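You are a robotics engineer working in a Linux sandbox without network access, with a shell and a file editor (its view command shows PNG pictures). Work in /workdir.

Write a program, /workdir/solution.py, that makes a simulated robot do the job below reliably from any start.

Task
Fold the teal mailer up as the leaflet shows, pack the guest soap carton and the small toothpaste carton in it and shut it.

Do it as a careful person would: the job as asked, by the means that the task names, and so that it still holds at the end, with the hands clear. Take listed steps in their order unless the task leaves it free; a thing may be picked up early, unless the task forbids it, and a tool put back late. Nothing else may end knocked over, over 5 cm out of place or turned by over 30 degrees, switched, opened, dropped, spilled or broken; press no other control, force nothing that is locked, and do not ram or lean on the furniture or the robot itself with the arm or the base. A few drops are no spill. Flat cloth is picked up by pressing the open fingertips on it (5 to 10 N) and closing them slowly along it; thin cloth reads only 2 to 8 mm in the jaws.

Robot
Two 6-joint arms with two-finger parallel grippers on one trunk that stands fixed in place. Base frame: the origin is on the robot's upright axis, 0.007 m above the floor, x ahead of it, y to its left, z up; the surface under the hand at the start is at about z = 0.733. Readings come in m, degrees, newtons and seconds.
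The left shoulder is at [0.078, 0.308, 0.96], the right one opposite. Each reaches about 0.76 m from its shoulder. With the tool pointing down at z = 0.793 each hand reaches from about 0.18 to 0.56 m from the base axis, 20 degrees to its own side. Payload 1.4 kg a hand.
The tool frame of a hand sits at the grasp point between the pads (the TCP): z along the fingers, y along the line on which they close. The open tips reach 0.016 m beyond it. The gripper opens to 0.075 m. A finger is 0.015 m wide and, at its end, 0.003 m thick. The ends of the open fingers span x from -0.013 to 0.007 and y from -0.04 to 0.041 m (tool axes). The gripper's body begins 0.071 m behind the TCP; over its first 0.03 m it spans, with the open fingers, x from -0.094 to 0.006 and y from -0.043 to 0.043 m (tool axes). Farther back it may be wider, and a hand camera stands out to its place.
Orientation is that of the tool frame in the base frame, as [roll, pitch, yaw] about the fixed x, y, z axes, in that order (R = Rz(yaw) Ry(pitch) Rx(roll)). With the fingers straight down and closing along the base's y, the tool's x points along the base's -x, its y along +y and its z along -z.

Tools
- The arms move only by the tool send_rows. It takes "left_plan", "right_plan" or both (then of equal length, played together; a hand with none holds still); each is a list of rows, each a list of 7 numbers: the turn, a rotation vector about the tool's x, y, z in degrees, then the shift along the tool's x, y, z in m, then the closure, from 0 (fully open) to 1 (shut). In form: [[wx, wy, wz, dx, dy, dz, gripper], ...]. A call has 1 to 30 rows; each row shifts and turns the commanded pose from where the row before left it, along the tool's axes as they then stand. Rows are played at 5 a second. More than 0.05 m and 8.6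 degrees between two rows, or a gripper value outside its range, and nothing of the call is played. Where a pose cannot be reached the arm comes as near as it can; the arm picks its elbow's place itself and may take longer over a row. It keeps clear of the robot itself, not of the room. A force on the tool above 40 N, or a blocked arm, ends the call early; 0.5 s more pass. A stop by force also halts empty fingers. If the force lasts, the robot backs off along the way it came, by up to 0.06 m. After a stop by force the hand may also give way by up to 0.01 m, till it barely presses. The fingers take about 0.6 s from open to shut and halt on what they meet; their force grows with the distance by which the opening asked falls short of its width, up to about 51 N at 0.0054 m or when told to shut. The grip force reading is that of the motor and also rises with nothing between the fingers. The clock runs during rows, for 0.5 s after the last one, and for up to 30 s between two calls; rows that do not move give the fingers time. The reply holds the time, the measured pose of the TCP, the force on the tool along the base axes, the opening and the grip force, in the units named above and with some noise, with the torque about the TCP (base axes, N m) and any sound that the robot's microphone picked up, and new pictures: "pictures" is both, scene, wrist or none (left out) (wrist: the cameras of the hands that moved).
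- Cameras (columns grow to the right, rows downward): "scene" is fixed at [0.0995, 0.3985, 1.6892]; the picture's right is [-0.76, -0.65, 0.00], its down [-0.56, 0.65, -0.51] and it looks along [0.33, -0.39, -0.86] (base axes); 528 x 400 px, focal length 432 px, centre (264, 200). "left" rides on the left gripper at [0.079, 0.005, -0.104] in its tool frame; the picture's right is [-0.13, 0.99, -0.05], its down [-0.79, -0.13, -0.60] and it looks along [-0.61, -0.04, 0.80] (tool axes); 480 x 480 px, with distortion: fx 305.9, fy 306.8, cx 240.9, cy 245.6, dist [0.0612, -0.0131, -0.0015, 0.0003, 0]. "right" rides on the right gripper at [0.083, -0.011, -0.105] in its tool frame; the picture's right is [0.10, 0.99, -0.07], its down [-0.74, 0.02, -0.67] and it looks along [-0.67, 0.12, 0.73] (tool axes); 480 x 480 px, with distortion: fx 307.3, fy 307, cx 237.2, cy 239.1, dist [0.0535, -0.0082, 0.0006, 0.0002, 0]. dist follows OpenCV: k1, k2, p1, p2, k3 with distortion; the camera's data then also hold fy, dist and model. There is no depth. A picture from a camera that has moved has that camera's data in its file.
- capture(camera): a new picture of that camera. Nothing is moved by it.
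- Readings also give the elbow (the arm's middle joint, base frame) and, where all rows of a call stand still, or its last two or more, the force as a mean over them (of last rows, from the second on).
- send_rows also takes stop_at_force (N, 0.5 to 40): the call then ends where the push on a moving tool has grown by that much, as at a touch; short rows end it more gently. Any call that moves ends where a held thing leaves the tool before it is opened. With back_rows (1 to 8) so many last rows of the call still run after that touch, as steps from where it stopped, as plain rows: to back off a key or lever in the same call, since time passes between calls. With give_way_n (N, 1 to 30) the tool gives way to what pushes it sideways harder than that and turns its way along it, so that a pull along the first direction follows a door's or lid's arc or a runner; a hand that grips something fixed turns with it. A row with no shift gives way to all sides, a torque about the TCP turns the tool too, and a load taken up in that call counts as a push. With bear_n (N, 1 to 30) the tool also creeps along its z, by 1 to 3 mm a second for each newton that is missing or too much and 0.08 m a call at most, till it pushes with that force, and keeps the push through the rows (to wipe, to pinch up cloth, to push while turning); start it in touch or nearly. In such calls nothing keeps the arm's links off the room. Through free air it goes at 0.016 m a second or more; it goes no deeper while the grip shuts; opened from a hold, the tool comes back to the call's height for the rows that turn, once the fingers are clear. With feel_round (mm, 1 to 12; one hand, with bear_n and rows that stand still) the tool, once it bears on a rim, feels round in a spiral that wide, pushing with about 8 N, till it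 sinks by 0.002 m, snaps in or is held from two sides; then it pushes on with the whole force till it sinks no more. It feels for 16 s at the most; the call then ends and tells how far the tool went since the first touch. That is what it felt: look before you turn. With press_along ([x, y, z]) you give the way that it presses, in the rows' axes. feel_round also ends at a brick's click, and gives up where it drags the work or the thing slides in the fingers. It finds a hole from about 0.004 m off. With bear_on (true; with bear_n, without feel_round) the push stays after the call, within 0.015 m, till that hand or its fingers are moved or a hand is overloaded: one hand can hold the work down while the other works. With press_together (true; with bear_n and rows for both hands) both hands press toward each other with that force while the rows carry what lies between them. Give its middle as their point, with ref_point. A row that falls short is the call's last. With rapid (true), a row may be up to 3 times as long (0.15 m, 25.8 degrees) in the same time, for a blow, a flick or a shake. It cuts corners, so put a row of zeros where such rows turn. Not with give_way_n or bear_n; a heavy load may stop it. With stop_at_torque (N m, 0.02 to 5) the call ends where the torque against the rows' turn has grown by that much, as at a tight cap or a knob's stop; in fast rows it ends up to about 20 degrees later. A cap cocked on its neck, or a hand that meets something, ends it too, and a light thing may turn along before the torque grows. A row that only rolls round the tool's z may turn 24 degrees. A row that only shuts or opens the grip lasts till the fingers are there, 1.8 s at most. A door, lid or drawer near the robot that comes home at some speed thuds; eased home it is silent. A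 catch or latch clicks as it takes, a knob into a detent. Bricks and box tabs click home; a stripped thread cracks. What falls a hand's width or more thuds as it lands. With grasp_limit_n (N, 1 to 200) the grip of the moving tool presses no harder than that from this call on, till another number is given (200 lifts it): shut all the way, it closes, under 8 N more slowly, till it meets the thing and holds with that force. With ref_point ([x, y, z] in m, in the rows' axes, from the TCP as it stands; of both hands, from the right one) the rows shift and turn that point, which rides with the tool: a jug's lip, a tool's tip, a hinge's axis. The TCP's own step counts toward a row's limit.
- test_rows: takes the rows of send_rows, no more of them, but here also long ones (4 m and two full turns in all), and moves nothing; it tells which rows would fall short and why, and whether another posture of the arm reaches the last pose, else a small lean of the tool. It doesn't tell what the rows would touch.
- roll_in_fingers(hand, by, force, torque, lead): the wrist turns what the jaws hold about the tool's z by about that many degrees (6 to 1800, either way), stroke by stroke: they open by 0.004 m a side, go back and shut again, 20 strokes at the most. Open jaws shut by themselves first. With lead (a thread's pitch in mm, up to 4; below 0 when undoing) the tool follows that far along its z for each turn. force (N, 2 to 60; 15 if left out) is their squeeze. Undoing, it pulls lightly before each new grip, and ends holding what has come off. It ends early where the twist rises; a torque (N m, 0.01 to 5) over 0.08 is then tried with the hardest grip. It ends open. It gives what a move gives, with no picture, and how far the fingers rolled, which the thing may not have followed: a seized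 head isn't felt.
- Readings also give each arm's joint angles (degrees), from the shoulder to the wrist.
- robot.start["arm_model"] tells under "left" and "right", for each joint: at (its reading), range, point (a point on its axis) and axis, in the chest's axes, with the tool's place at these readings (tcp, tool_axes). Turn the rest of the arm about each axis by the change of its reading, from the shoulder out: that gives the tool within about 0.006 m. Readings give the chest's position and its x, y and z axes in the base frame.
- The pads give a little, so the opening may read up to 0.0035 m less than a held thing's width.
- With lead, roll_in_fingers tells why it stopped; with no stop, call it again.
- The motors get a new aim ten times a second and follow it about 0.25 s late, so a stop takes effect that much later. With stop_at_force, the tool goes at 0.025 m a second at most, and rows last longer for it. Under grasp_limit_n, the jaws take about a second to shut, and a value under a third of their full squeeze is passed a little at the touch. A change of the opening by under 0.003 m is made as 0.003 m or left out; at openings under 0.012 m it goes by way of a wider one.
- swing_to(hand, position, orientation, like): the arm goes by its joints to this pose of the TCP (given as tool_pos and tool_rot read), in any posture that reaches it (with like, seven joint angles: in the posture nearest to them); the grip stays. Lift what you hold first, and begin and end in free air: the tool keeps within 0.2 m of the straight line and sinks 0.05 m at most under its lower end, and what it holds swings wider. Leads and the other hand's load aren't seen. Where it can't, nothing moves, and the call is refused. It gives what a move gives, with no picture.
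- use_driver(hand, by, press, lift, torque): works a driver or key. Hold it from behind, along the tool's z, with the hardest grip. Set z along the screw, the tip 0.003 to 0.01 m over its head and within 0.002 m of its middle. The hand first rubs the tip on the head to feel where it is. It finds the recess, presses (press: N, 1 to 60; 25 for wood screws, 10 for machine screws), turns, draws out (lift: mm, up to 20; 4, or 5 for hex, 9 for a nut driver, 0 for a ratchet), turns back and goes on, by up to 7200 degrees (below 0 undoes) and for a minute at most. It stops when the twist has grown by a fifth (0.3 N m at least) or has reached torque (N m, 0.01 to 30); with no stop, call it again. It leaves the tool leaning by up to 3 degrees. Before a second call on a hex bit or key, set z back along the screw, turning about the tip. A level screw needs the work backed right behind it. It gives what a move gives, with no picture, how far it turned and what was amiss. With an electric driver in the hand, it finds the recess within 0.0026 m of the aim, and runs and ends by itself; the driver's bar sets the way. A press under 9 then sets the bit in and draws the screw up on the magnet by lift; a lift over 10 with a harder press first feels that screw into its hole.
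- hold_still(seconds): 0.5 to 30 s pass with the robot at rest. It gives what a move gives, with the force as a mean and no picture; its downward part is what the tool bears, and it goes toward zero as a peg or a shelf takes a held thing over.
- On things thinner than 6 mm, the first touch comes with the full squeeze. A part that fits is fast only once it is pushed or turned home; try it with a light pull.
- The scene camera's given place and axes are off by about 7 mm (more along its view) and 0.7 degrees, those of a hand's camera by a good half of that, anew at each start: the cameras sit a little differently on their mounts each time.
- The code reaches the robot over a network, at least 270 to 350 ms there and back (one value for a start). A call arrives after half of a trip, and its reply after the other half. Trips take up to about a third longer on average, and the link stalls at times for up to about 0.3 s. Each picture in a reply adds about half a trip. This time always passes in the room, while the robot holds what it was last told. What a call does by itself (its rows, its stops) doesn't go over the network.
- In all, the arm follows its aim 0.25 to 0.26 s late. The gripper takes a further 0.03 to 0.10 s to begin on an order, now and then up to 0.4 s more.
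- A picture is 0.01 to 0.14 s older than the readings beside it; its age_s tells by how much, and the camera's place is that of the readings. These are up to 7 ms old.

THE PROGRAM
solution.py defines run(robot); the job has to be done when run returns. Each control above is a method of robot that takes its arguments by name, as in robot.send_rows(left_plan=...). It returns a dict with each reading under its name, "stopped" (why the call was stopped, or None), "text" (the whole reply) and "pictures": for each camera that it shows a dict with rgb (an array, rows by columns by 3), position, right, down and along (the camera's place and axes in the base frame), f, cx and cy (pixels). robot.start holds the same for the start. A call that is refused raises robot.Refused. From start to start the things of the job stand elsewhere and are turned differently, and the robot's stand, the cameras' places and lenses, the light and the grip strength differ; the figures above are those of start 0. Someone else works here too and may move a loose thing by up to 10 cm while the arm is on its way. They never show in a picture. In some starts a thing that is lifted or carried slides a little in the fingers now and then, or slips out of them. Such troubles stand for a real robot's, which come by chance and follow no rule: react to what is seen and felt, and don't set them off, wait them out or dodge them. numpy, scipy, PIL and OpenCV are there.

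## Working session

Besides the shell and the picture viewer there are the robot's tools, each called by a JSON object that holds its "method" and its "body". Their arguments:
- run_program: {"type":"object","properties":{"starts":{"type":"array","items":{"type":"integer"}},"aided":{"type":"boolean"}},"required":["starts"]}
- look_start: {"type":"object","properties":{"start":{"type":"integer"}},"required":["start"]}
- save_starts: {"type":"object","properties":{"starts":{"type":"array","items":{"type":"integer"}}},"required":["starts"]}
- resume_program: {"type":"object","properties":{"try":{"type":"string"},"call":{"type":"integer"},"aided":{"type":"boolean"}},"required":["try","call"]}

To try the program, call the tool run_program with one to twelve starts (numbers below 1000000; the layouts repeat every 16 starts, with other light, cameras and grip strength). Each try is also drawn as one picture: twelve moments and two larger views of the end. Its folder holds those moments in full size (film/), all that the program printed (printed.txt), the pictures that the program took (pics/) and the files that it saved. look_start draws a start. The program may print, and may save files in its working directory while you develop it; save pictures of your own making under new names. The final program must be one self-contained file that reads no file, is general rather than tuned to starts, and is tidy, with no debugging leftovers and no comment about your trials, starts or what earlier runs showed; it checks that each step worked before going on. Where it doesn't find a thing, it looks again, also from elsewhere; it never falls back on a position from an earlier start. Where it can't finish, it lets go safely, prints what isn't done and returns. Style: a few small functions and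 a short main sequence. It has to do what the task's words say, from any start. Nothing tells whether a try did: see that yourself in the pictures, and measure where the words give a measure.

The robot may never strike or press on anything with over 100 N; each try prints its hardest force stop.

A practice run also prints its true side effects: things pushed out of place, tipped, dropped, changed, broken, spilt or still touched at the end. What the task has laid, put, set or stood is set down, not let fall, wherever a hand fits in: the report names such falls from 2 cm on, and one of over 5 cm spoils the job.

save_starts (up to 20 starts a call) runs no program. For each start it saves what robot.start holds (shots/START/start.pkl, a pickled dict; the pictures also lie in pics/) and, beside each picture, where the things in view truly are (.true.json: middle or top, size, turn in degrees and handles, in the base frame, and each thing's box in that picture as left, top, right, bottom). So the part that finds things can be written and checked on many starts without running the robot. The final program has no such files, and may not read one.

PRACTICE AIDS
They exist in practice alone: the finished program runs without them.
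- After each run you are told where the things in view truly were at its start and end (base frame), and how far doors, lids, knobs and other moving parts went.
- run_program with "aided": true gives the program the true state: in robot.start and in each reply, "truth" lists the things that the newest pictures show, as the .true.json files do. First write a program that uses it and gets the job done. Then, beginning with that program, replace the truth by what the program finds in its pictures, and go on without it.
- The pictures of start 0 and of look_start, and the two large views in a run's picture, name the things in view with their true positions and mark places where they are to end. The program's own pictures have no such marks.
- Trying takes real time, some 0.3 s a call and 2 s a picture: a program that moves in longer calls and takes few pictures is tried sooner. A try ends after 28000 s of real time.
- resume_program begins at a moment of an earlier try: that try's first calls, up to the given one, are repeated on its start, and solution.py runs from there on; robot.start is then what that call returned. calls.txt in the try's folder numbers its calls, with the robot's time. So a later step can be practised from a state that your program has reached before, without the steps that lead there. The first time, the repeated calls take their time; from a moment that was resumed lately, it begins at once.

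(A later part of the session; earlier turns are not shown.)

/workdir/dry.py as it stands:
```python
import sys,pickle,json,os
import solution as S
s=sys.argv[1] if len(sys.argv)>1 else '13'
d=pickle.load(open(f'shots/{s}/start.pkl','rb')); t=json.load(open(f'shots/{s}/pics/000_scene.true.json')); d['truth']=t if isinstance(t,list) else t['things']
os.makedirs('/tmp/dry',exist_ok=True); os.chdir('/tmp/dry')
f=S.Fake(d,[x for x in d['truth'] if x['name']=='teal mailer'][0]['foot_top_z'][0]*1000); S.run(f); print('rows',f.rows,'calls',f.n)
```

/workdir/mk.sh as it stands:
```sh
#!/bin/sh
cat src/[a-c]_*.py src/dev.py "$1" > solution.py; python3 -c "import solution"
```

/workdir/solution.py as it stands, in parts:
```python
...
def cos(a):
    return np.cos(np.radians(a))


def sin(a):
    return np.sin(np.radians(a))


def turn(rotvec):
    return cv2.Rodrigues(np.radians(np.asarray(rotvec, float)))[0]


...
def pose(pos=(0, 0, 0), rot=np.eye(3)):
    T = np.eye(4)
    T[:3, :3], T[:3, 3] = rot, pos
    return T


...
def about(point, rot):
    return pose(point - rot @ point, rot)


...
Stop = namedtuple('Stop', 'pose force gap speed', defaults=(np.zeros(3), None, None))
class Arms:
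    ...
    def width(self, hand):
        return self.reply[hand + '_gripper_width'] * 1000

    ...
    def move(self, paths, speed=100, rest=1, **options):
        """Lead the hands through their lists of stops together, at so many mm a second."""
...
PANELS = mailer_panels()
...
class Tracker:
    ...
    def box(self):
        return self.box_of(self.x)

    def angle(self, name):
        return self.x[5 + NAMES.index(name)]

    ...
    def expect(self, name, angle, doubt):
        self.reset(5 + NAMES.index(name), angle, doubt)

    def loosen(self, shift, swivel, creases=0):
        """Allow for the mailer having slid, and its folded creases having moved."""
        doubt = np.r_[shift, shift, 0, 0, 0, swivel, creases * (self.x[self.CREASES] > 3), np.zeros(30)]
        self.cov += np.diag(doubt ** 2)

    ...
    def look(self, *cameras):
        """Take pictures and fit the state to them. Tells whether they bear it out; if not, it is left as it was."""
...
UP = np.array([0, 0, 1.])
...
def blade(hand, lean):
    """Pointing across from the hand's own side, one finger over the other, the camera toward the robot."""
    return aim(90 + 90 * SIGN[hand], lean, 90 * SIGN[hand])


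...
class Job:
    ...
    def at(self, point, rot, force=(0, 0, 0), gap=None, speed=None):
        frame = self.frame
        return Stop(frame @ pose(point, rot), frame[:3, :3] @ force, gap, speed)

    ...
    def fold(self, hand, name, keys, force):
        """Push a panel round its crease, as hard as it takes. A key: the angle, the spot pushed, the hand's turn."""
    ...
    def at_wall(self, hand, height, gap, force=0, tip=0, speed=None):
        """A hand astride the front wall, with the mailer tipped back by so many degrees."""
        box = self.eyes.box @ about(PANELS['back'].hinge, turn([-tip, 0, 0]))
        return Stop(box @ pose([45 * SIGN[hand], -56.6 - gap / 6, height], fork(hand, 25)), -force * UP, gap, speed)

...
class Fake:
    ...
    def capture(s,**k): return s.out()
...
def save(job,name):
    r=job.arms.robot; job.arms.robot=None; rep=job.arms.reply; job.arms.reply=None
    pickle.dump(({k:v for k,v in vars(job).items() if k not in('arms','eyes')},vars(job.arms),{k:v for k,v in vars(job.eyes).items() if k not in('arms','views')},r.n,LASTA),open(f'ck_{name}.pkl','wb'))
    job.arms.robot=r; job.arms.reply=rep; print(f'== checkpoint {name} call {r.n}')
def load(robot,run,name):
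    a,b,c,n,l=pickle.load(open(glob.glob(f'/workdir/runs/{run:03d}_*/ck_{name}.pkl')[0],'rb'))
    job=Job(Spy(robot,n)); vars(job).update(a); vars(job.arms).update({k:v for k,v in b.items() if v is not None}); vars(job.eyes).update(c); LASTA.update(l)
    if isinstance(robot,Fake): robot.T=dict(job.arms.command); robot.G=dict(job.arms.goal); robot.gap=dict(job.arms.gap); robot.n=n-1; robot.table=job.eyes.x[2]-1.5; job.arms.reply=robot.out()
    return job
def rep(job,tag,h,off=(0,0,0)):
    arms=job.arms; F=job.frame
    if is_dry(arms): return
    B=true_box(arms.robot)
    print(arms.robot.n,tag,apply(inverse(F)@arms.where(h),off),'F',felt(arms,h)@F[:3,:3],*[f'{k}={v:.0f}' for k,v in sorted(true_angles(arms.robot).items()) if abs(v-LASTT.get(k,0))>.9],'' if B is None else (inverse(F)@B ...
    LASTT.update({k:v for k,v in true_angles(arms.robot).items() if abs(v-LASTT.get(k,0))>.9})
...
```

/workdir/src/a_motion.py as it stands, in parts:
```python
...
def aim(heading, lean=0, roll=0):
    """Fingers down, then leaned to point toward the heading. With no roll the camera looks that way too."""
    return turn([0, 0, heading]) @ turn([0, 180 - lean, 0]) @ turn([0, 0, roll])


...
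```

```bash
cd /workdir && cat mont.py && ls runs/039_start12 runs/039_start12/pics | head -80 && cat runs/039_start12/printed.txt
```

```text
import sys,glob,os
from PIL import Image,ImageDraw
# usage: mont.py rundir cols size name...   (hand pictures are turned upright)
d=sys.argv[1]
if not os.path.isdir(d): d=sorted(glob.glob(f'runs/{d}*'))[-1] if d!='L' else sorted(glob.glob('runs/*'),key=lambda s:int(s[5:].split('_')[0]))[-1]
cols=int(sys.argv[2]); S=int(sys.argv[3]); fs=[]
for n in sys.argv[4:]: fs+=sorted(glob.glob(f'{d}/pics/{n}.png')) or sorted(glob.glob(f'{d}/{n}.png')) or sorted(glob.glob(f'{d}/{n}.jpg'))
rows=(len(fs)+cols-1)//cols
W=Image.new('RGB',(S*cols,S*rows))
for i,f in enumerate(fs):
    im=Image.open(f).convert('RGB')
    if 'pics/' in f and 'scene' not in f: im=im.rotate(180)
    im=im.point(lambda v:int(255*(v/255)**.65))
    im=im.resize((S,S*im.height//im.width),Image.LANCZOS); ImageDraw.Draw(im).text((3,3),os.path.basename(f),fill=(255,255,0))
    W.paste(im,((i%cols)*S,(i//cols)*S))
W.save('v/a.png'); print(d,len(fs))
runs/039_start12:
0180_left.jpg
0184_right.jpg
calls.txt
ck_raised.pkl
ck_rolled.pkl
ck_under.pkl
film
film.png
look0180.pkl
look0184.pkl
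pics
printed.txt
solution.py

runs/039_start12/pics:
218_right.json
218_right.png
221_left.json
221_left.png
225_right.json
225_right.png
228_right.json
228_right.png
231_right.json
231_right.png
232_left.json
232_left.png
233_scene.json
233_scene.png
239_right.json
239_right.png
240_left.json
240_left.png
241_scene.json
241_scene.png
246_right.json
246_right.png
247_left.json
247_left.png
248_scene.json
248_scene.png
253_right.json
253_right.png
254_left.json
254_left.png
255_scene.json
255_scene.png
[180] look l71/86 [428   3 -89] err[-8 13  0] bearR=87/90 fearL=83/87
[184] look r128/153 [428   3 -89] err[-9 14  0] front=89/90 fearL=83/87
184 hold [-45.  -57.6   1.1] F [  1.1   0.4 -12. ] back=61 bearL=91 bearR=90 fearL=87 fearR=92 front=90 [14  8  0]
186 tipped [-44.4 -51.   29. ] F [-0.1 -0.3  0.3] [14 11 13]
187 under [217.5 -32.2   0.6] F [-1.6 -0.1 -0.9] [13 10 13]
191 down [209.6 -34.1  17. ] F [-0.6  0.3 -0. ] front=92 innerR=5 lid=-1 outerR=9 topR=6 [9 6 0]
== checkpoint under call 191
192 outer+ 18 f1.0 [196.9 -31.1  48.5] F [-0.7  0.8  0.9] innerR=10 outerR=19 topR=11 [9 6 0]
193 outer+ 35 f1.0 [173.2 -26.2  78.8] F [-1.1  1.2  0.2] innerR=8 outerR=38 topR=9 [9 6 0]
194 outer+ 53 f0.8 [143.1 -22.7  98.7] F [-0.3  0.9  1. ] innerR=7 outerR=57 topR=8 [9 6 0]
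195 outer+ 70 f0.6 [110.4 -16.9 108.5] F [-0.6  0.8  0.2] outerR=75 [9 6 0]
196 outer+ 88 f0.7 [ 78.9 -12.4 106.4] F [-1.   0.7  0.2] innerR=8 outerR=90 topR=10 [9 6 0]
== checkpoint raised call 196
200 top+ 41 f1.5 [ 68.  -11.  101.8] F [-2.7  0.7 -2.2] bearR=92 innerR=13 topR=21 [9 6 0]
201 top+ 58 f1.5 [ 57.1 -11.5  92.6] F [-1.7  0.5 -1.9] bearR=94 topR=40 [9 6 0]
202 top+ 74 f1.3 [ 49.4 -11.8  78.7] F [-0.4  0.1 -1. ] bearR=99 innerR=14 topR=62 [9 6 0]
203 top+ 90 f1.2 [ 47.8 -12.1  67.9] F [-0.5  0.3 -1.9] innerR=34 topR=60 [9 6 0]
207 inner+ 15 f2.3 [45.1 -9.7 60.1] F [ 0.2  0.2 -2.6] bearR=97 fearR=96 innerR=57 topR=49 [9 6 0]
208 inner+ 30 f2.9 [41.5 -7.3 48.7] F [ 2.4 -0.5 -1.3] back=62 bearR=94 fearR=93 innerR=79 outerR=90 topR=39 [9 6 0]
209 inner+ 48 f3.4 [50.3 -7.1 38.4] F [ 2.6 -0.2 -2.2] bearR=89 innerR=98 topR=36 [9 6 0]
210 inner+ 65 f4.7 [52.1 -6.9 36.8] F [ 4.   0.8 -4.1] innerR=100 [9 6 0]
213 end [52.1 -6.9 36.8] F [ 4.   0.8 -4.1] innerR=101 topR=34 [9 6 0]
== checkpoint rolled call 213
```

```bash
cd /workdir && python3 mont.py 039 3 520 '246*' '247*' '248*' '253*' '254*' '255*'
```

```text
runs/039_start12 6
```

View /workdir/v/a.png

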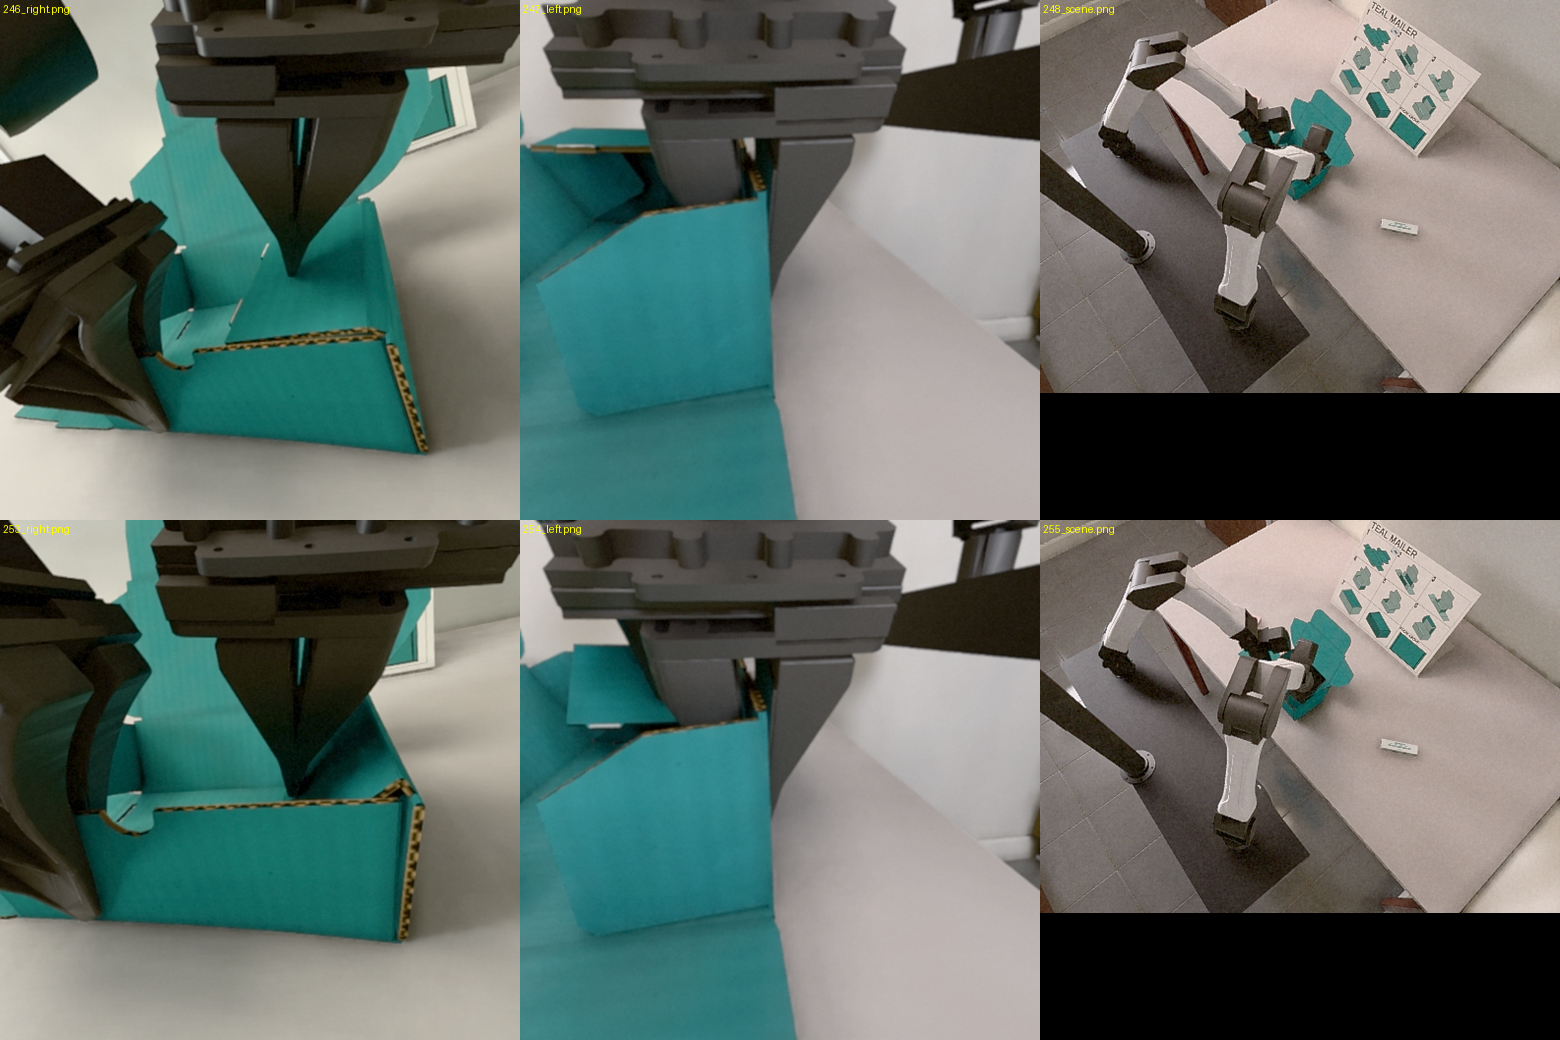

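```bash
cd /workdir
cat > e16.py <<'E'
def main(robot):
    job=load(robot,39,'under'); arms=job.arms; eyes=job.eyes; at=job.at; Y=-32
    def pics(): arms.robot.capture(camera='right'); arms.robot.capture(camera='left')
    B=lambda l,t=0:turn([t,0,0])@blade('right',l)
    def ear(angle,height,gap,force=0,speed=None):
        T=eyes.box@about(PANELS['back'].hinge,turn([angle-90,0,0]))@pose([-89.7,17,22],turn([35,0,0])@blade('left',0))@pose([0,0,-height])
        return Stop(T,-force*UP,gap,speed)
    arms.move({'left':[job.at_wall('left',2,0),job.at_wall('left',4,24)]},rest=2)
    arms.move({'left':[job.at_wall('left',95,24),ear(80,75,50)]},rest=2,grasp_limit_n=200)
    eyes.loosen(4,2,3); eyes.expect('outer+',8,4);eyes.expect('top+',4,4);eyes.expect('inner+',4,4); eyes.look('left','right'); a=eyes.angle('back')
    arms.move({'left':[ear(a,40,50),ear(a,0,50),ear(a,0,0)]},rest=5,speed=60)
    arms.move({'left':[ear(t,0,0,f) for t,f in zip(np.linspace(a,91,5),np.linspace(0,10,5))]},rest=3,speed=40); pics(); rep(job,'ear','left')
    eyes.expect('back',90,3); eyes.loosen(4,2,2); eyes.look('right','scene'); save(job,'earheld')
    job.fold('right','outer+',[(0,[208,Y,18],B(50)),(88,[200,-10,18],B(45,15))],.7); Y=-8; save(job,'raised')
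    f=1.2
    for a,lean,gap in (30,35,0),(50,25,20),(70,15,50),(90,8,70),(110,0,60),(130,0,42),(150,0,30),(165,0,20):
        R=B(lean,26); way=np.array([-cos(a),0,-sin(a)]); p=np.array([90-46*sin(a),Y,63+46*cos(a)])-2*way
        st=at(p+R@[0,-gap/2,0],R,f*way*[a<95,1,1],gap)
        arms.move({'right':[st]},speed=50,rest=1); rep(job,a,'right',(0,gap/2,0)); print('   w',arms.width('right'))
        if a in(90,130): pics()
    pics(); save(job,'nearly')
    arms.move({'right':[at([89.6,Y,16],R,gap=0)]},rest=8,grasp_limit_n=30); pics(); rep(job,'squeezed','right'); print(arms.width('right'))
    arms.move({'right':[at([89.6,Y,16],R,gap=30)]},rest=3,grasp_limit_n=200); arms.move({'right':[at([89.6,Y-10,100],R)]}); pics(); rep(job,'off','right'); save(job,'rolled')
E
./mk.sh e16.py && python3 dry.py 12; python3 -c "
from solution import *
print(blade('right',0))"
```

```text
  !! call 192 l fing/front  -1 @0
== checkpoint earheld call 197
== checkpoint raised call 202
  !! call 203 r fing/inner+  -4 @2
   w 0.0
  !! call 204 r fing/inner+  -4 @1
   w 19.999999999999996
   w 50.0
   w 70.0
  !! call 209 r body/inner+  -4 @3
   w 60.0
  !! call 210 arms motor-motor -3 @2; r body/inner+  -15 @1
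   w 42.00000000000001
  !! call 213 arms motor-motor 0 @0; r body/inner+  -15 @0
   w 30.0
  !! call 214 r body/inner+  -15 @0
   w 19.999999999999996
== checkpoint nearly call 216
  !! call 217 r fing/front ear+  -1 @0; r fing/outer+  -6 @0; r fing/top+  -6 @0; r fing/inner+  -5 @8; r body/inner+  -14 @8; r cyl/inner+  -2 @0
0.0
  !! call 220 r body/inner+  -14 @3; r cyl/inner+  -2 @0
  !! call 221 r body/inner+  -14 @0
== checkpoint rolled call 223
rows 132 calls 223
[[-0. -1. -0.]
 [-1.  0.  0.]
 [-0.  0. -1.]]
```

{"method": "resume_program", "body": {"try": "039_start12", "call": 191, "aided": true}}

```text
start 12: the program ran to its end; ended at 419 s after 36 calls; force stops 0; side effects: gift box front is still touched; picture: runs/040_start12/film.png
truly, at the start (base frame, m): teal mailer middle [0.437, -0.099, 0.737], turned -102.0 degrees; guest soap carton middle [0.53, 0.239, 0.745], turned 87.0 degrees; teal mailer inside top [0.441, -0.099, 0.738], turned -102.0 degrees; small toothpaste carton middle [0.558, -0.36, 0.745], turned -51.0 degrees; teal mailer right inner wall middle [0.397, -0.289, 0.737], turned to 0.0 degrees (shut 90.0, open 0.0); teal mailer right wall top middle [0.404, -0.255, 0.737], turned to 0.0 degrees (shut 90.0, open 0.0); teal mailer right outer wall middle [0.411, -0.221, 0.737], turned to -0.0 degrees (shut 90.0, open 0.0); teal mailer right front ear middle [0.328, -0.193, 0.737], turned to -0.0 degrees (shut 90.0, open 0.0); teal mailer left inner wall middle [0.477, 0.091, 0.737], turned to 0.0 degrees (shut 90.0, open 0.0)
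truly, at the end (base frame, m): teal mailer middle [0.463, 0.139, 0.737], turned -3.0 degrees; small toothpaste carton middle [0.558, -0.36, 0.745], turned -51.0 degrees; teal mailer front wall middle [0.46, 0.081, 0.768], turned to 87.7 degrees (shut 90.0, open 0.0); teal mailer left front ear middle [0.371, 0.111, 0.768], turned to 87.1 degrees (shut 90.0, open 0.0); teal mailer left outer wall middle [0.338, 0.145, 0.737], turned to -0.2 degrees (shut 90.0, open 0.0); teal mailer left back ear middle [0.376, 0.191, 0.775], turned to 90.2 degrees (shut 90.0, open 0.0); teal mailer right front ear middle [0.551, 0.102, 0.768], turned to 91.8 degrees (shut 90.0, open 0.0); teal mailer back wall middle [0.467, 0.21, 0.766], turned to 63.6 degrees (shut 90.0, open 0.0); teal mailer right back ear middle [0.556, 0.182, 0.775], turned to 89.5 degrees (shut 90.0, open 0.0); teal mailer left inner wall middle [0.269, 0.149, 0.737], turned to 0.0 degrees (shut 90.0, open 0.0); teal mailer right outer wall middle [0.588, 0.133, 0.737], turned to 0.6 degrees (shut 90.0, open 0.0); teal mailer lid middle [0.469, 0.249, 0.842], turned to -0.9 degrees (shut 90.0, open 0.0); teal mailer left lid wing middle [0.364, 0.254, 0.843], turned to 0.1 degrees (shut 90.0, open 0.0); teal mailer right wall top middle [0.623, 0.131, 0.738], turned to 0.5 degrees (shut 90.0, open 0.0); teal mailer right lid wing middle [0.574, 0.244, 0.843], turned to 0.0 degrees (shut 90.0, open 0.0); teal mailer right inner wall middle [0.657, 0.13, 0.739], turned to 0.7 degrees (shut 90.0, open 0.0)
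truly, parts that move: teal mailer right inner wall turns from 90 (shut) to 0 (open) degrees: 0 at the start, 0 to 5.3 on the way, 0.7 at the end; teal mailer right wall top turns from 90 (shut) to 0 (open) degrees: 0 at the start, 0 to 5.8 on the way, 0.5 at the end; teal mailer right outer wall turns from 90 (shut) to 0 (open) degrees: -0 at the start, -0 to 8.7 on the way, 0.6 at the end; teal mailer right front ear turns from 90 (shut) to 0 (open) degrees: -0 at the start, -0 to 92.2 on the way, 91.8 at the end; teal mailer left inner wall turns from 90 (shut) to 0 (open) degrees: 0 at the start, 0 to 0 on the way, 0 at the end; teal mailer left front ear turns from 90 (shut) to 0 (open) degrees: 87.4 at the start, 87.1 to 87.4 on the way, 87.1 at the end; teal mailer left back ear turns from 90 (shut) to 0 (open) degrees: 90.6 at the start, 90.2 to 90.6 on the way, 90.2 at the end; teal mailer front wall turns from 90 (shut) to 0 (open) degrees: 74 at the start, 71.4 to 91.7 on the way, 87.7 at the end
[195] look FAILED l0/142 r2/220 [428   3 -89] err[-38 -62 -43] front=89/71 outerR=8/1 topR=4/nan innerR=4/nan fearL=83/87
199 ear [-96.7  -7.3   8. ] F [  0.9   2.4 -11.1] back=64 bearL=90 bearR=90 fearL=87 fearR=92 front=88 [-135   38    0]
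[201] look FAILED r3/165 s2/115 [428   3 -89] err[ -36 -136    0] back=90/64 outerR=8/1 topR=4/0 fearL=83/87
== checkpoint earheld call 201
202 outer+ 18 f0.7 [191.9 -28.4  50.2] F [1.4 0.4 1.6] [-135   38    0]
203 outer+ 35 f0.4 [171.2 -23.2  80.7] F [0.2 0.2 0.1] [-135   38    0]
204 outer+ 53 f0.1 [140.3 -21.8  97.9] F [ 2.1 -0.1  1.7] [-135   37    0]
205 outer+ 70 f-0.1 [109.5 -19.1 107.9] F [1.3 0.4 1.3] [-135   37    0]
206 outer+ 88 f-0.3 [ 77.  -14.3 105. ] F [1.  0.4 0.8] [-135   37    0]
== checkpoint raised call 206
207 30 [ 65.  -13.3 100.6] F [0.5 0.2 0.5] [-135   37    0]
   w 0.0
208 50 [ 54.  -14.9  88.2] F [ 1.4 -0.7  2.3] [-135   37    0]
   w 20.1
209 70 [ 47.9 -13.9  73.6] F [ 0.7 -0.9  2.4] [-136   37    0]
   w 49.8
210 90 [ 45.9 -14.5  57.1] F [ 0.8 -1.4  3.1] [-136   37    0]
   w 69.9
213 110 [ 48.4 -15.5  41.8] F [ 0.5 -1.2  3. ] [-136   37    0]
   w 60.0
214 130 [ 57.7 -15.   27.3] F [ 0.2 -1.   2.8] [-136   37    0]
   w 41.8
217 150 [ 68.1 -13.4  19.1] F [ 0.1 -0.1  1.2] [-136   37    0]
   w 29.6
218 165 [ 78.6 -11.7  15.5] F [ 0.1 -0.1  1.1] [-136   37    0]
   w 19.8
== checkpoint nearly call 220
223 squeezed [ 92.8 -10.   12.3] F [ 0.2 -0.7  2.7] [-136   37    0]
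0.0
227 off [ 88.1 -16.5 101.8] F [ 0.   0.2 -0.9] [-136   37    0]
== checkpoint rolled call 227
```

```bash
cd /workdir && tail -42 runs/040_start12/calls.txt | head -14; ls runs/040_start12/pics | head -8; python3 mont.py 040 2 500 '0195*'
```

```text
186 357.9 s capture
187 361.1 s send_rows
188 364.2 s send_rows
189 364.6 s capture
190 365.1 s capture
191 365.6 s capture
192 368.2 s send_rows
193 375.0 s send_rows
194 375.3 s capture
195 375.9 s capture
196 381.1 s send_rows
197 385.1 s send_rows
198 385.5 s capture
199 386.0 s capture
234_scene.json
234_scene.png
237_left.json
237_left.png
238_right.json
238_right.png
242_right.json
242_right.png
runs/040_start12 2
```

View /workdir/v/a.png

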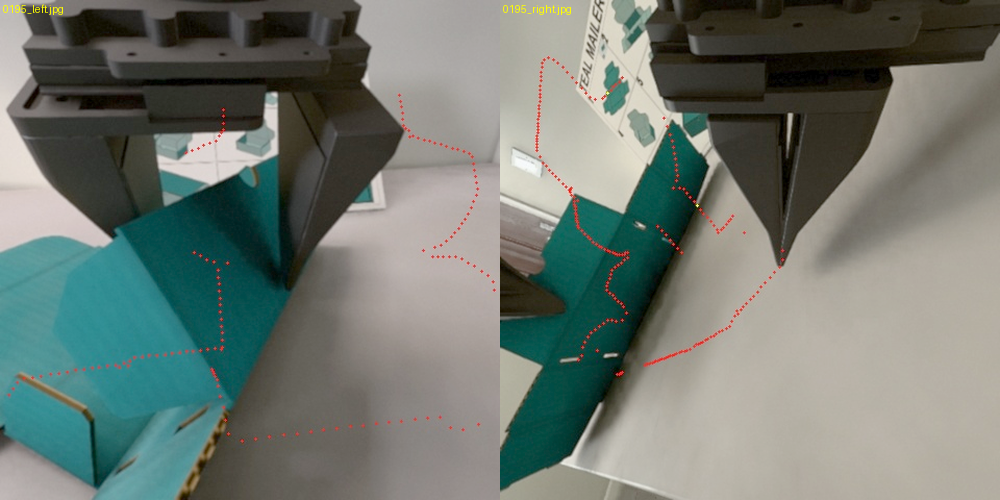

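```bash
cd /workdir && for r in 032 033 037; do echo "#### $r"; grep -E "front=|back=" runs/${r}_*/printed.txt | sed -E 's/\[[^]]*\] F \[[^]]*\]//' | cut -c1-170; done; grep -E "^(68|75|81|85|95|105|140|177) " runs/037_*/calls.txt
```

```text
#### 032
55 floor  back=23 front=13 outerL=2 outerR=2 [9 6 6]
57 front 37 f3.3  front=20 [9 6 6]
58 front 54 f3.6  front=43 [9 6 3]
59 front 71 f4.6  front=54 outerL=1 [7 5 0]
60 front 89 f5.0  front=77 outerR=0 [ 6  5 -1]
61 front 106 f4.9  front=100 [ 6  5 -1]
62 front 123 f4.6  front=119 [ 6  5 -1]
63 front 140 f4.4  fearL=-2 fearR=-2 front=136 [ 6  5 -1]
64 front 155 f5.0  fearL=-10 fearR=-10 front=140 [ 6  5 -1]
65 front 170 f6.0  fearL=-16 fearR=-16 front=142 [ 6  5 -1]
66 flat  fearL=-19 fearR=-19 front=144 [ 6  5 -1]
70 back  back=77 fearL=-24 fearR=-24 flap=1 front=147 [ 6  5 -1]
71 back 97 f2.7  back=100 [ 6  5 -1]
72 back 114 f2.9  back=116 [ 6  5 -1]
73 back 131 f2.7  back=134 [ 6  5 -1]
74 back 148 f3.8  back=138 bearL=-3 bearR=-3 [ 6  5 -1]
78 rel  back=78 bearL=-1 bearR=-1 fearL=-25 fearR=-25 [ 6  5 -1]
79 rel  back=77 fearL=-11 fearR=-11 front=88 [-9  6 -1]
#### 033
[85] look s179/204 l134/145 r228/239 [415 -21  -8] err[-5 11  1] front=88/88 back=77/77 fearR=-8/-11 fearL=-10/-11
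[95] look s141/230 l84/110 r174/193 [429  -3 -49] err[-6 12  1] back=76/71
[97] look l31/37 [429  -2 -49] err[-6 13  1] back=76/71
106 hold  back=67 fearL=-11 fearR=-11 front=88 [12  7 -1]
[107] look r154/170 [431   1 -90] err[-5 12  1] back=76/67
112 back ear+ 65 f0.7  back=76 bearR=70 [11  5  0]
115 back ear+ 116 f0.8  back=72 bearR=112 [11  5 -1]
116 back ear+ 133 f0.7  back=67 bearR=127 [11  5 -1]
117 back ear+ 150 f1.1  back=66 bearR=137 [11  5 -1]
124 front ear+ 8 f0.6  bearR=78 fearR=6 front=94 [12  6  0]
125 front ear+ 25 f0.9  fearR=11 front=97 [12  6  0]
126 front ear+ 43 f1.8  fearR=14 front=105 outerR=-2 topR=1 [12  6  1]
127 front ear+ 61 f2.5  front=108 [11 10  1]
132 front ear+ 150 f-0.9  fearR=3 front=106 [10 14  0]
#### 037
107 hold  back=67 fearL=-11 fearR=-11 front=88 [12  7 -1]
[109] look l157/167 s225/239 [429   2 -89] err[-7 12  1] back=66/67
111 back ear- 14 f0.7  back=82 bearL=17 [12  7 -1]
116 back ear- 93 f0.5  back=78 bearL=98 [12  7 -1]
117 back ear- 110 f0.3  back=68 bearL=116 [12  7 -1]
118 back ear- 127 f0.3  back=65 bearL=129 lid=-1 [12  7 -1]
119 back ear- 143 f0.5  back=63 bearL=141 [12  7 -1]
120 back ear- 160 f0.7  back=61 bearL=158 [12  7 -1]
[125] look l83/135 r25/30 [430   1 -89] err[-7 12  1] back=62/61 bearL=89/91
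128 front ear- 25 f1.2  fearL=18 front=90 [12  6 -1]
131 front ear- 77 f1.0  fearL=89 front=88 [12  6 -1]
132 front ear- 93 f0.8  fearL=100 front=86 [12  6 -1]
133 front ear- 110 f0.8  fearL=112 front=83 [12  6 -1]
134 front ear- 127 f0.5  fearL=130 front=79 [12  6 -1]
135 front ear- 143 f0.1  fearL=145 front=78 [12  6 -1]
136 front ear- 160 f-0.1  fearL=153 front=75 [12  6 -1]
[141] look l97/128 r28/34 [429   1 -89] err[-7 12  1] front=77/75 fearL=93/87
[145] look r113/120 s127/153 [430   1 -89] err[-7 12  1] front=75/75 fearL=93/87
147 back ear+ 14 f1.1  back=81 bearR=9 [12  6 -1]
152 back ear+ 93 f0.7  back=77 bearR=99 [12  6 -1]
153 back ear+ 110 f0.6  back=69 bearR=115 [11  6 -1]
154 back ear+ 127 f0.7  back=65 bearR=126 [11  6 -1]
155 back ear+ 143 f0.8  back=62 bearR=140 [11  6 -1]
156 back ear+ 160 f0.9  back=59 bearR=158 [11  6 -1]
[161] look l50/59 r110/122 [429   2 -89] err[-7 12  1] back=60/60 bearR=85/90 fearL=83/87
163 front ear+ 7 f0.5  bearR=90 fearR=10 front=79 [12  6 -1]
164 front ear+ 25 f0.8  fearR=14 front=84 [12  6 -1]
165 front ear+ 42 f1.5  fearR=26 front=88 [12  6 -1]
168 front ear+ 93 f1.0  fearR=100 front=84 [12  6 -1]
169 front ear+ 110 f0.9  fearR=117 front=80 [12  6 -1]
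170 front ear+ 127 f0.6  fearR=137 front=76 [12  6 -1]
172 front ear+ 160 f0.2  fearR=162 front=74 [12  6 -1]
68 136.3 s capture
75 154.0 s hold_still
81 164.2 s capture
85 170.5 s capture
95 198.1 s capture
105 220.1 s capture
140 277.5 s capture
177 337.1 s capture
```

```bash
cd /workdir && for r in 023 024; do echo "#### $r"; cat runs/${r}_*/printed.txt | cut -c1-140 | head -50; done
```

```text
#### 023
[42] look r60/81 s243/251 [396 -22 -95] err[ 4 -3  4] topR=17/18
44 20 [205.7  -4.3  15.6] F [-1.2  0.2 -0.6] innerR=3 outerR=2 topR=25 [-3 -4 -4]
45 40 [197.5  -4.5  30.1] F [-1.   0.1 -0.2] innerR=6 outerR=4 topR=32 [-3 -4 -4]
46 60 [183.9  -2.5  39.9] F [-0.6 -0.   0.1] innerR=9 outerR=8 topR=40 [-3 -4 -4]
47 70 [175.3  -2.6  46. ] F [-0.4  0.1  0. ] innerR=11 outerR=10 topR=46 [-3 -4 -4]
48 80 [169.2  -2.3  47.2] F [-1.   0.  -0.3] topR=53 [-3 -4 -4]
49 70 [179.9  -2.1  41.3] F [-1.1 -0.1  1. ] innerR=9 topR=46 [-3 -4 -4]
50 60 [186.2  -1.5  36.7] F [-0.5 -0.4  1.4] innerR=6 outerR=9 topR=40 [-3 -4 -4]
51 50 [191.2  -1.6  34.6] F [-0.6  0.2  0.8] innerR=6 outerR=8 topR=37 [-3 -4 -4]
52 40 [197.5  -2.1  28.6] F [-1.   0.2 -0. ] innerR=4 outerR=6 topR=33 [-3 -4 -4]
53 20 [206.1   0.7  14.4] F [-0.8 -0.3  0.1] innerR=2 outerR=2 topR=27 [-3 -4 -4]
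54 50 [190.3  -2.5  35.4] F [-0.4 -0.1  0. ] innerR=6 outerR=5 topR=39 [-3 -4 -4]
55 60 [182.9  -2.2  39.6] F [ 0.2 -0.1  1.1] innerR=8 outerR=6 topR=44 [-3 -4 -4]
56 70 [175.   -2.6  45.4] F [-0.6  0.2 -0.4] innerR=10 outerR=8 topR=50 [-3 -4 -4]
57 80 [168.8  -2.5  46.9] F [-0.6 -0.   0.5] innerR=11 outerR=9 topR=56 [-3 -4 -4]
58 90 [163.   -2.7  47.3] F [-1.3  0.1  0.1] topR=63 [-3 -4 -4]
59 100 [156.9  -2.3  45.2] F [-1.9 -0.   0.1] outerR=8 topR=75 [-3 -4 -4]
60 110 [147.7  -2.4  43. ] F [-1.7 -0.   0.2] outerR=6 topR=91 [-3 -4 -4]
61 100 [157.4  -1.8  44.8] F [-1.9 -0.2 -0.2] innerR=7 topR=81 [-3 -4 -4]
62 90 [163.1  -2.1  45.3] F [-1.1 -0.1  0.9] innerR=6 topR=73 [-3 -4 -4]
63 80 [170.8  -1.2  45.2] F [-0.9 -0.1  1. ] innerR=4 topR=65 [-3 -4 -4]
64 70 [177.9  -1.5  42.5] F [-0.6 -0.2  1.1] outerR=5 topR=59 [-3 -4 -4]
65 50 [190.6   0.9  35.9] F [-0.6 -0.2  0.2] innerR=2 outerR=2 topR=50 [-3 -4 -4]
66 90 [158.7  -1.3  48.6] F [-0.1 -0.1  1. ] innerR=6 outerR=5 topR=81 [-3 -4 -4]
67 100 [154.4  -1.5  45.8] F [-1.  -0.2  0.7] innerR=7 outerR=4 topR=87 [-3 -4 -4]
68 110 [144.6  -1.3  44. ] F [-0.9 -0.1  0.5] innerR=8 topR=100 [-3 -4 -4]
69 120 [136.2  -1.6  40.3] F [-0.7 -0.1  0.7] topR=112 [-3 -4 -4]
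70 130 [129.4  -1.2  35.3] F [-1.1 -0.1 -0.3] topR=124 [-3 -4 -4]
71 140 [123.9  -1.2  29.4] F [-1.2 -0.1 -0.4] topR=135 [-3 -4 -4]
72 150 [118.6  -1.2  21.7] F [-1.2 -0.1 -0.3] outerR=2 topR=148 [-3 -4 -4]
73 130 [127.7   0.7  35.7] F [-0.8 -0.2 -0.4] innerR=6 outerR=0 topR=129 [-3 -4 -4]
74 110 [143.5  -1.4  44.3] F [-0.8 -0.1 -0.2] innerR=4 topR=108 [-3 -4 -4]
75 90 [159.1  -2.4  47.9] F [-0.3 -0.   0.2] innerR=2 topR=90 [-3 -4 -4]
76 60 [185.3  -0.6  38.4] F [-0.6 -0.5  0.7] innerR=2 topR=78 [-3 -4 -4]
77 10s [185.3  -0.6  38.4] F [-0.6 -0.5  0.7] [-3 -4 -4]
[79] look r111/137 s242/250 [396 -21 -95] err[ 4 -2  3] topR=79/78
== checkpoint x call 79
#### 024
80 148 [117.5  -1.2  24.7] F [-0.7  0.   0.5] innerR=6 topR=147 [-2 -4 -3]
81 10s [117.5  -1.2  24.7] F [-0.7  0.   0.5] [-2 -4 -3]
82 60 [185.9  -1.9  38.1] F [-0.5 -0.4  1.1] innerR=2 topR=87 [-2 -4 -3]
83 148 [117.4  -1.8  24.2] F [-0.6  0.1  0.2] innerR=6 topR=148 [-2 -4 -3]
84 30s [117.4  -1.8  24.2] F [-0.6  0.1  0.2] [-2 -4 -3]
85 60 [184.6  -1.9  37.9] F [-0.4 -0.3  0.7] innerR=2 topR=88 [-2 -4 -3]
86 148 [117.4  -0.9  24.6] F [-0.7 -0.   0.2] innerR=5 topR=147 [-2 -4 -3]
87 60 [184.3  -1.9  38.4] F [ 0.1 -0.5  1.3] innerR=2 topR=88 [-2 -4 -3]
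88 170 [111.7  -2.2  14.5] F [-1.2  0.1 -0.8] innerR=11 topR=157 [-2 -4 -3]
89 60 [185.6  -3.2  37.1] F [-0.5 -0.3  0.8] innerR=2 topR=91 [-2 -4 -3]
90 185 [111.7  -2.2   7.1] F [-2.2  0.2 -3.2] innerR=26 topR=154 [-2 -4 -3]
91 60 [185.9  -0.5  38.8] F [-0.4 -0.5  1.3] innerR=10 topR=92 [-2 -4 -3]
92 200 [112.   -0.5   6.3] F [ -4.1   0.3 -10.9] innerR=26 topR=154 [-2 -4 -3]
93 5s [112.   -0.5   6.3] F [ -4.1   0.3 -10.9] [-2 -4 -3]
94 60 [185.7  -3.1  38.1] F [-0.4 -0.2  1.4] innerR=12 topR=92 [-2 -4 -3]
95 30s [185.7  -3.1  38.1] F [-0.4 -0.2  1.4] [-2 -4 -3]
== checkpoint x call 95
```

```bash
cd /workdir && python3 - <<'E'
s=open('e16.py').read()
s=s.replace("""    arms.move({'left':[job.at_wall('left',2,0),job.at_wall('left',4,24)]},rest=2)
    arms.move({'left':[job.at_wall('left',95,24),ear(80,75,50)]},rest=2,grasp_limit_n=200)
""","""    arms.robot.capture(camera='right')
    arms.move({'left':[job.at_wall('left',2,0)]},rest=2); rep(job,'unload','left')
    for g in 12,24,56:
        arms.move({'left':[job.at_wall('left',4,g)]},rest=2); rep(job,f'open {arms.width("left")}','left')
    arms.robot.hold_still(seconds=5); rep(job,'wait','left')
    arms.move({'left':[job.at_wall('left',85,56)]},rest=2,grasp_limit_n=200); rep(job,'up','left')
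    arms.move({'left':[ear(80,75,50)]},rest=2); eyes.expect('front',80,8)
""")
s=s.replace("eyes.look('left','right'); a=","assert eyes.look('left','right'); a=").replace("; print('   w',arms.width('right'))","")
open('e16.py','w').write(s)
E
./mk.sh e16.py && python3 dry.py 12 | head -5
```

```text
  !! call 193 l fing/front  -1 @0
== checkpoint earheld call 203
== checkpoint raised call 208
  !! call 209 r fing/inner+  -4 @2
  !! call 210 r fing/inner+  -4 @1
```

{"method": "resume_program", "body": {"try": "039_start12", "call": 191, "aided": true}}

```text
start 12: the program ran to its end; ended at 388 s after 10 calls; force stops 0; side effects: gift box front is still touched; gift box left front ear is still touched; picture: runs/041_start12/film.png
truly, at the start (base frame, m): teal mailer middle [0.437, -0.099, 0.737], turned -102.0 degrees; guest soap carton middle [0.53, 0.239, 0.745], turned 87.0 degrees; teal mailer inside top [0.441, -0.099, 0.738], turned -102.0 degrees; small toothpaste carton middle [0.558, -0.36, 0.745], turned -51.0 degrees; teal mailer right inner wall middle [0.397, -0.289, 0.737], turned to 0.0 degrees (shut 90.0, open 0.0); teal mailer right wall top middle [0.404, -0.255, 0.737], turned to 0.0 degrees (shut 90.0, open 0.0); teal mailer right outer wall middle [0.411, -0.221, 0.737], turned to -0.0 degrees (shut 90.0, open 0.0); teal mailer right front ear middle [0.328, -0.193, 0.737], turned to -0.0 degrees (shut 90.0, open 0.0); teal mailer left inner wall middle [0.477, 0.091, 0.737], turned to 0.0 degrees (shut 90.0, open 0.0)
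truly, at the end (base frame, m): teal mailer middle [0.478, 0.055, 0.778], turned -35.0 degrees; guest soap carton middle [0.485, 0.289, 0.745], turned 27.0 degrees; teal mailer inside top [0.48, 0.058, 0.776], turned -35.0 degrees; small toothpaste carton middle [0.558, -0.36, 0.745], turned -51.0 degrees; teal mailer left front ear middle [0.4, 0.107, 0.83], turned to 80.1 degrees (shut 90.0, open 0.0); teal mailer front wall middle [0.466, 0.037, 0.845], turned to 78.7 degrees (shut 90.0, open 0.0); teal mailer left outer wall middle [0.376, 0.126, 0.779], turned to 0.8 degrees (shut 90.0, open 0.0); teal mailer left back ear middle [0.439, 0.156, 0.77], turned to 90.5 degrees (shut 90.0, open 0.0); teal mailer left wall top middle [0.347, 0.146, 0.779], turned to 0.0 degrees (shut 90.0, open 0.0); teal mailer back wall middle [0.518, 0.112, 0.746], turned to 61.7 degrees (shut 90.0, open 0.0); teal mailer left inner wall middle [0.319, 0.166, 0.779], turned to -0.0 degrees (shut 90.0, open 0.0); teal mailer right front ear middle [0.551, 0.003, 0.829], turned to 92.0 degrees (shut 90.0, open 0.0); teal mailer right back ear middle [0.587, 0.054, 0.77], turned to 89.8 degrees (shut 90.0, open 0.0); teal mailer left lid wing middle [0.479, 0.241, 0.768], turned to 0.1 degrees (shut 90.0, open 0.0); teal mailer lid middle [0.565, 0.181, 0.768], turned to -1.0 degrees (shut 90.0, open 0.0); teal mailer right outer wall middle [0.581, -0.016, 0.779], turned to 0.8 degrees (shut 90.0, open 0.0)
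truly, parts that move: teal mailer right inner wall turns from 90 (shut) to 0 (open) degrees: 0 at the start, 0 to 5.2 on the way, 1.3 at the end; teal mailer right wall top turns from 90 (shut) to 0 (open) degrees: 0 at the start, 0 to 5.7 on the way, 1.2 at the end; teal mailer right outer wall turns from 90 (shut) to 0 (open) degrees: -0 at the start, -0 to 8.7 on the way, 0.8 at the end; teal mailer right front ear turns from 90 (shut) to 0 (open) degrees: -0 at the start, -0 to 92.1 on the way, 92 at the end; teal mailer left inner wall turns from 90 (shut) to 0 (open) degrees: 0 at the start, 0 to 0 on the way, -0 at the end; teal mailer left front ear turns from 90 (shut) to 0 (open) degrees: 87.4 at the start, 80.1 to 87.4 on the way, 80.1 at the end; teal mailer front wall turns from 90 (shut) to 0 (open) degrees: 91.7 at the start, 78.7 to 91.8 on the way, 78.7 at the end; teal mailer left outer wall turns from 90 (shut) to 0 (open) degrees: 0.2 at the start, 0 to 0.8 on the way, 0.8 at the end
193 unload [-46.6 -60.4   5.3] F [ 1.4  1.  -2.7] back=61 bearL=91 bearR=90 fearL=87 fearR=92 front=92 innerR=5 lid=-1 outerR=9 topR=6 [9 6 0]
194 open 12.5 [-46.4 -61.3   5.3] F [ 1.2  0.6 -1.2] front=88 [8 7 0]
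195 open 24.299999999999997 [-46.6 -63.    5.3] F [ 0.9  0.5 -0.9] [7 9 0]
196 open 56.2 [-45.8 -66.4   5.7] F [ 0.6  0.1 -0.1] back=62 [ 7 16  0]
197 wait [-45.8 -66.4   5.7] F [ 0.6  0.1 -0.1] [ 7 16  0]
198 up [-44.5 -65.2  88.2] F [ 0.8  0.2 -1. ] front=81 innerR=1 outerR=1 topR=1 [ -1 -18  37]
[201] look FAILED l1/140 r4/207 [428   3 -89] err[-51 -52 -41] front=80/79 outerR=8/1 topR=4/nan innerR=4/nan
EXC AssertionError() [('main', 823)]
```

```bash
cd /workdir && ls runs/041_start12/pics; python3 mont.py 041 2 700 '*_right' '*_left'
```

```text
235_scene.json
235_scene.png
236_right.json
236_right.png
245_left.json
245_left.png
246_right.json
246_right.png
runs/041_start12 3
```

View /workdir/v/a.png

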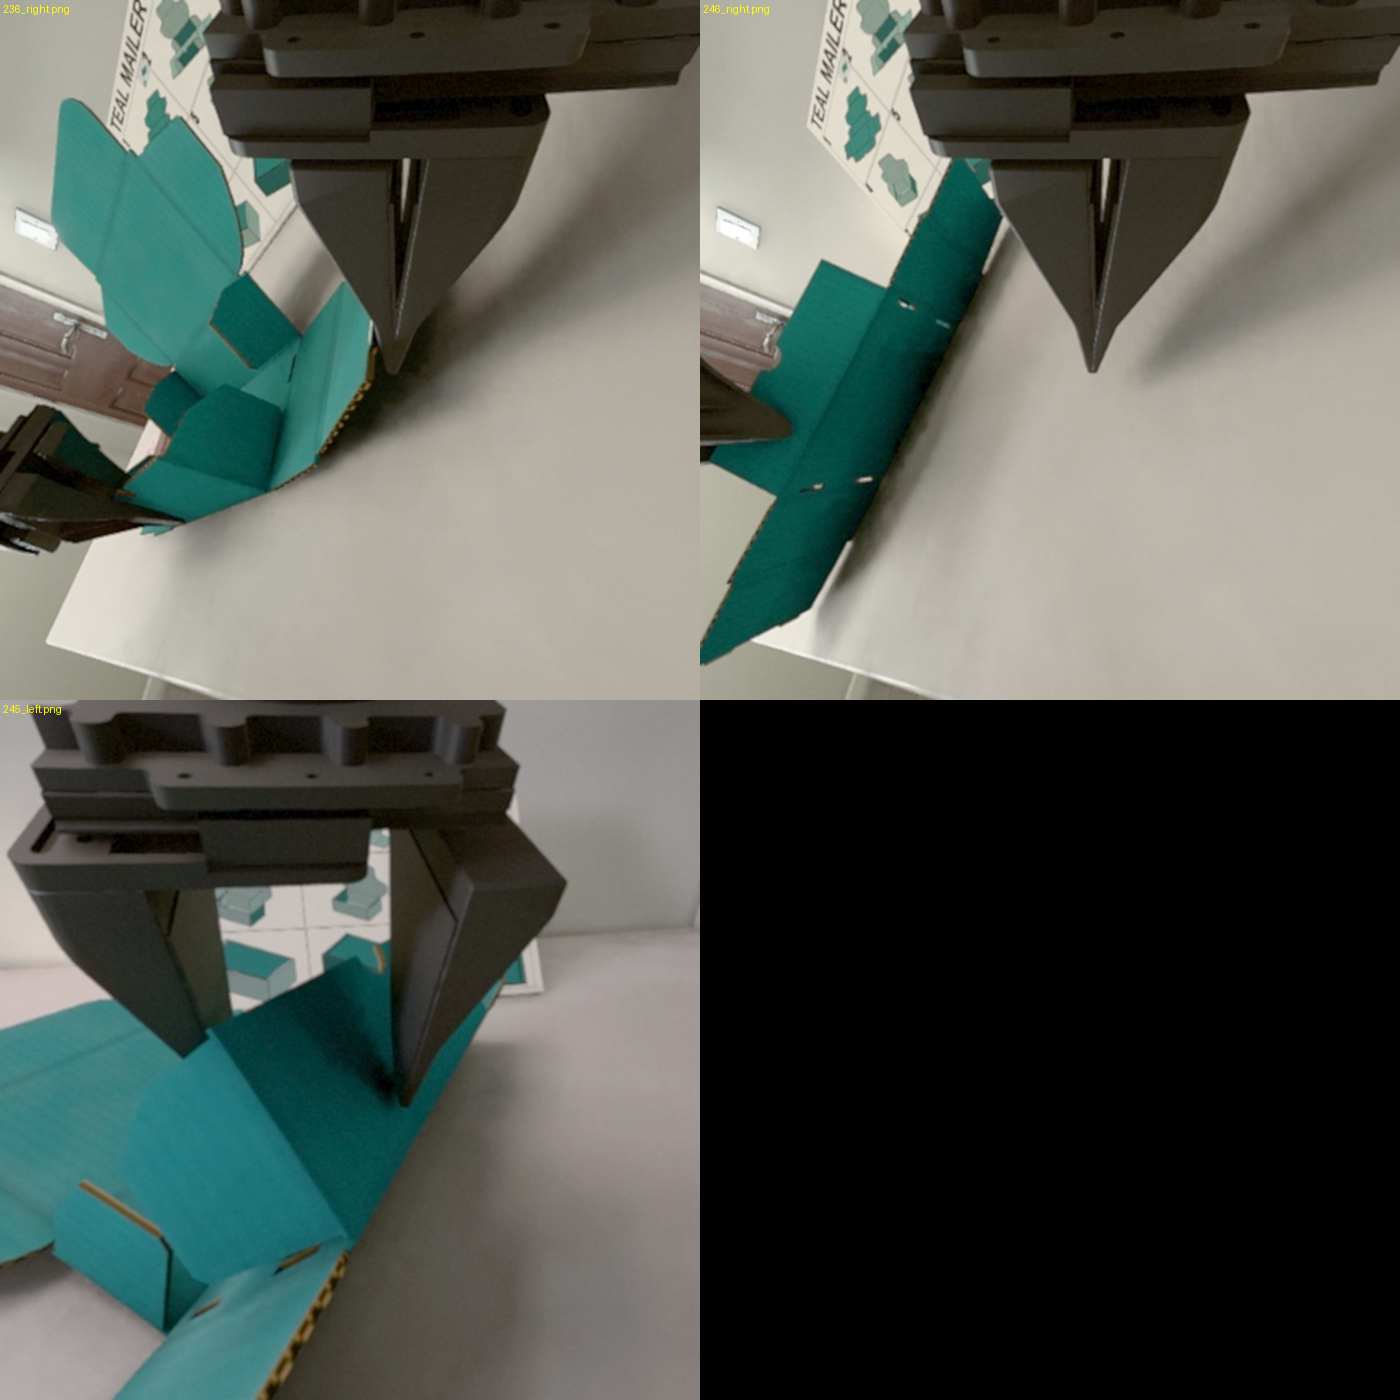

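```bash
cd /workdir && cat > e17.py <<'E'
def main(robot):
    job=load(robot,39,'under'); arms=job.arms; eyes=job.eyes; at=job.at
    def pics(): arms.robot.capture(camera='left'); arms.robot.capture(camera='right')
    arms.move({'right':[at([260,-32,20],blade('right',50)),at([200,-20,130],aim(180,20)),at([45,-20,110],aim(180,20),gap=75)]},rest=2); pics()
    arms.move({'left':[job.at_wall('left',2,0)]},rest=2); rep(job,'unload','left')
    arms.move({'left':[job.at_wall('left',4,40)]},rest=3); pics(); rep(job,f'open {arms.width("left")}','left')
    for z in 12,25,45:
        arms.move({'left':[job.at_wall('left',z,40)]},rest=2); pics(); rep(job,z,'left')
E
./mk.sh e17.py && python3 dry.py 12 | head -5
```

```text
  !! call 192 l fing/front  -1 @0
  !! call 193 l fing/front  -1 @0; arms motor-baseb -27 @4
  !! call 196 arms motor-baseb -34 @4; l fing/front  -1 @0
  !! call 197 arms motor-baseb -35 @0
  !! call 200 arms motor-baseb -32 @0
```

```bash
cd /workdir && sed -i "s/at(\[45,-20,110\],aim(180,20),gap=75)/at([60,-10,105],aim(180,40),gap=75)/" e17.py && ./mk.sh e17.py && python3 dry.py 12 | head -5
```

```text
  !! call 192 l fing/front  -1 @0
  !! call 193 l fing/front  -1 @0
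  !! call 196 l fing/front  -1 @0
rows 58 calls 208
```

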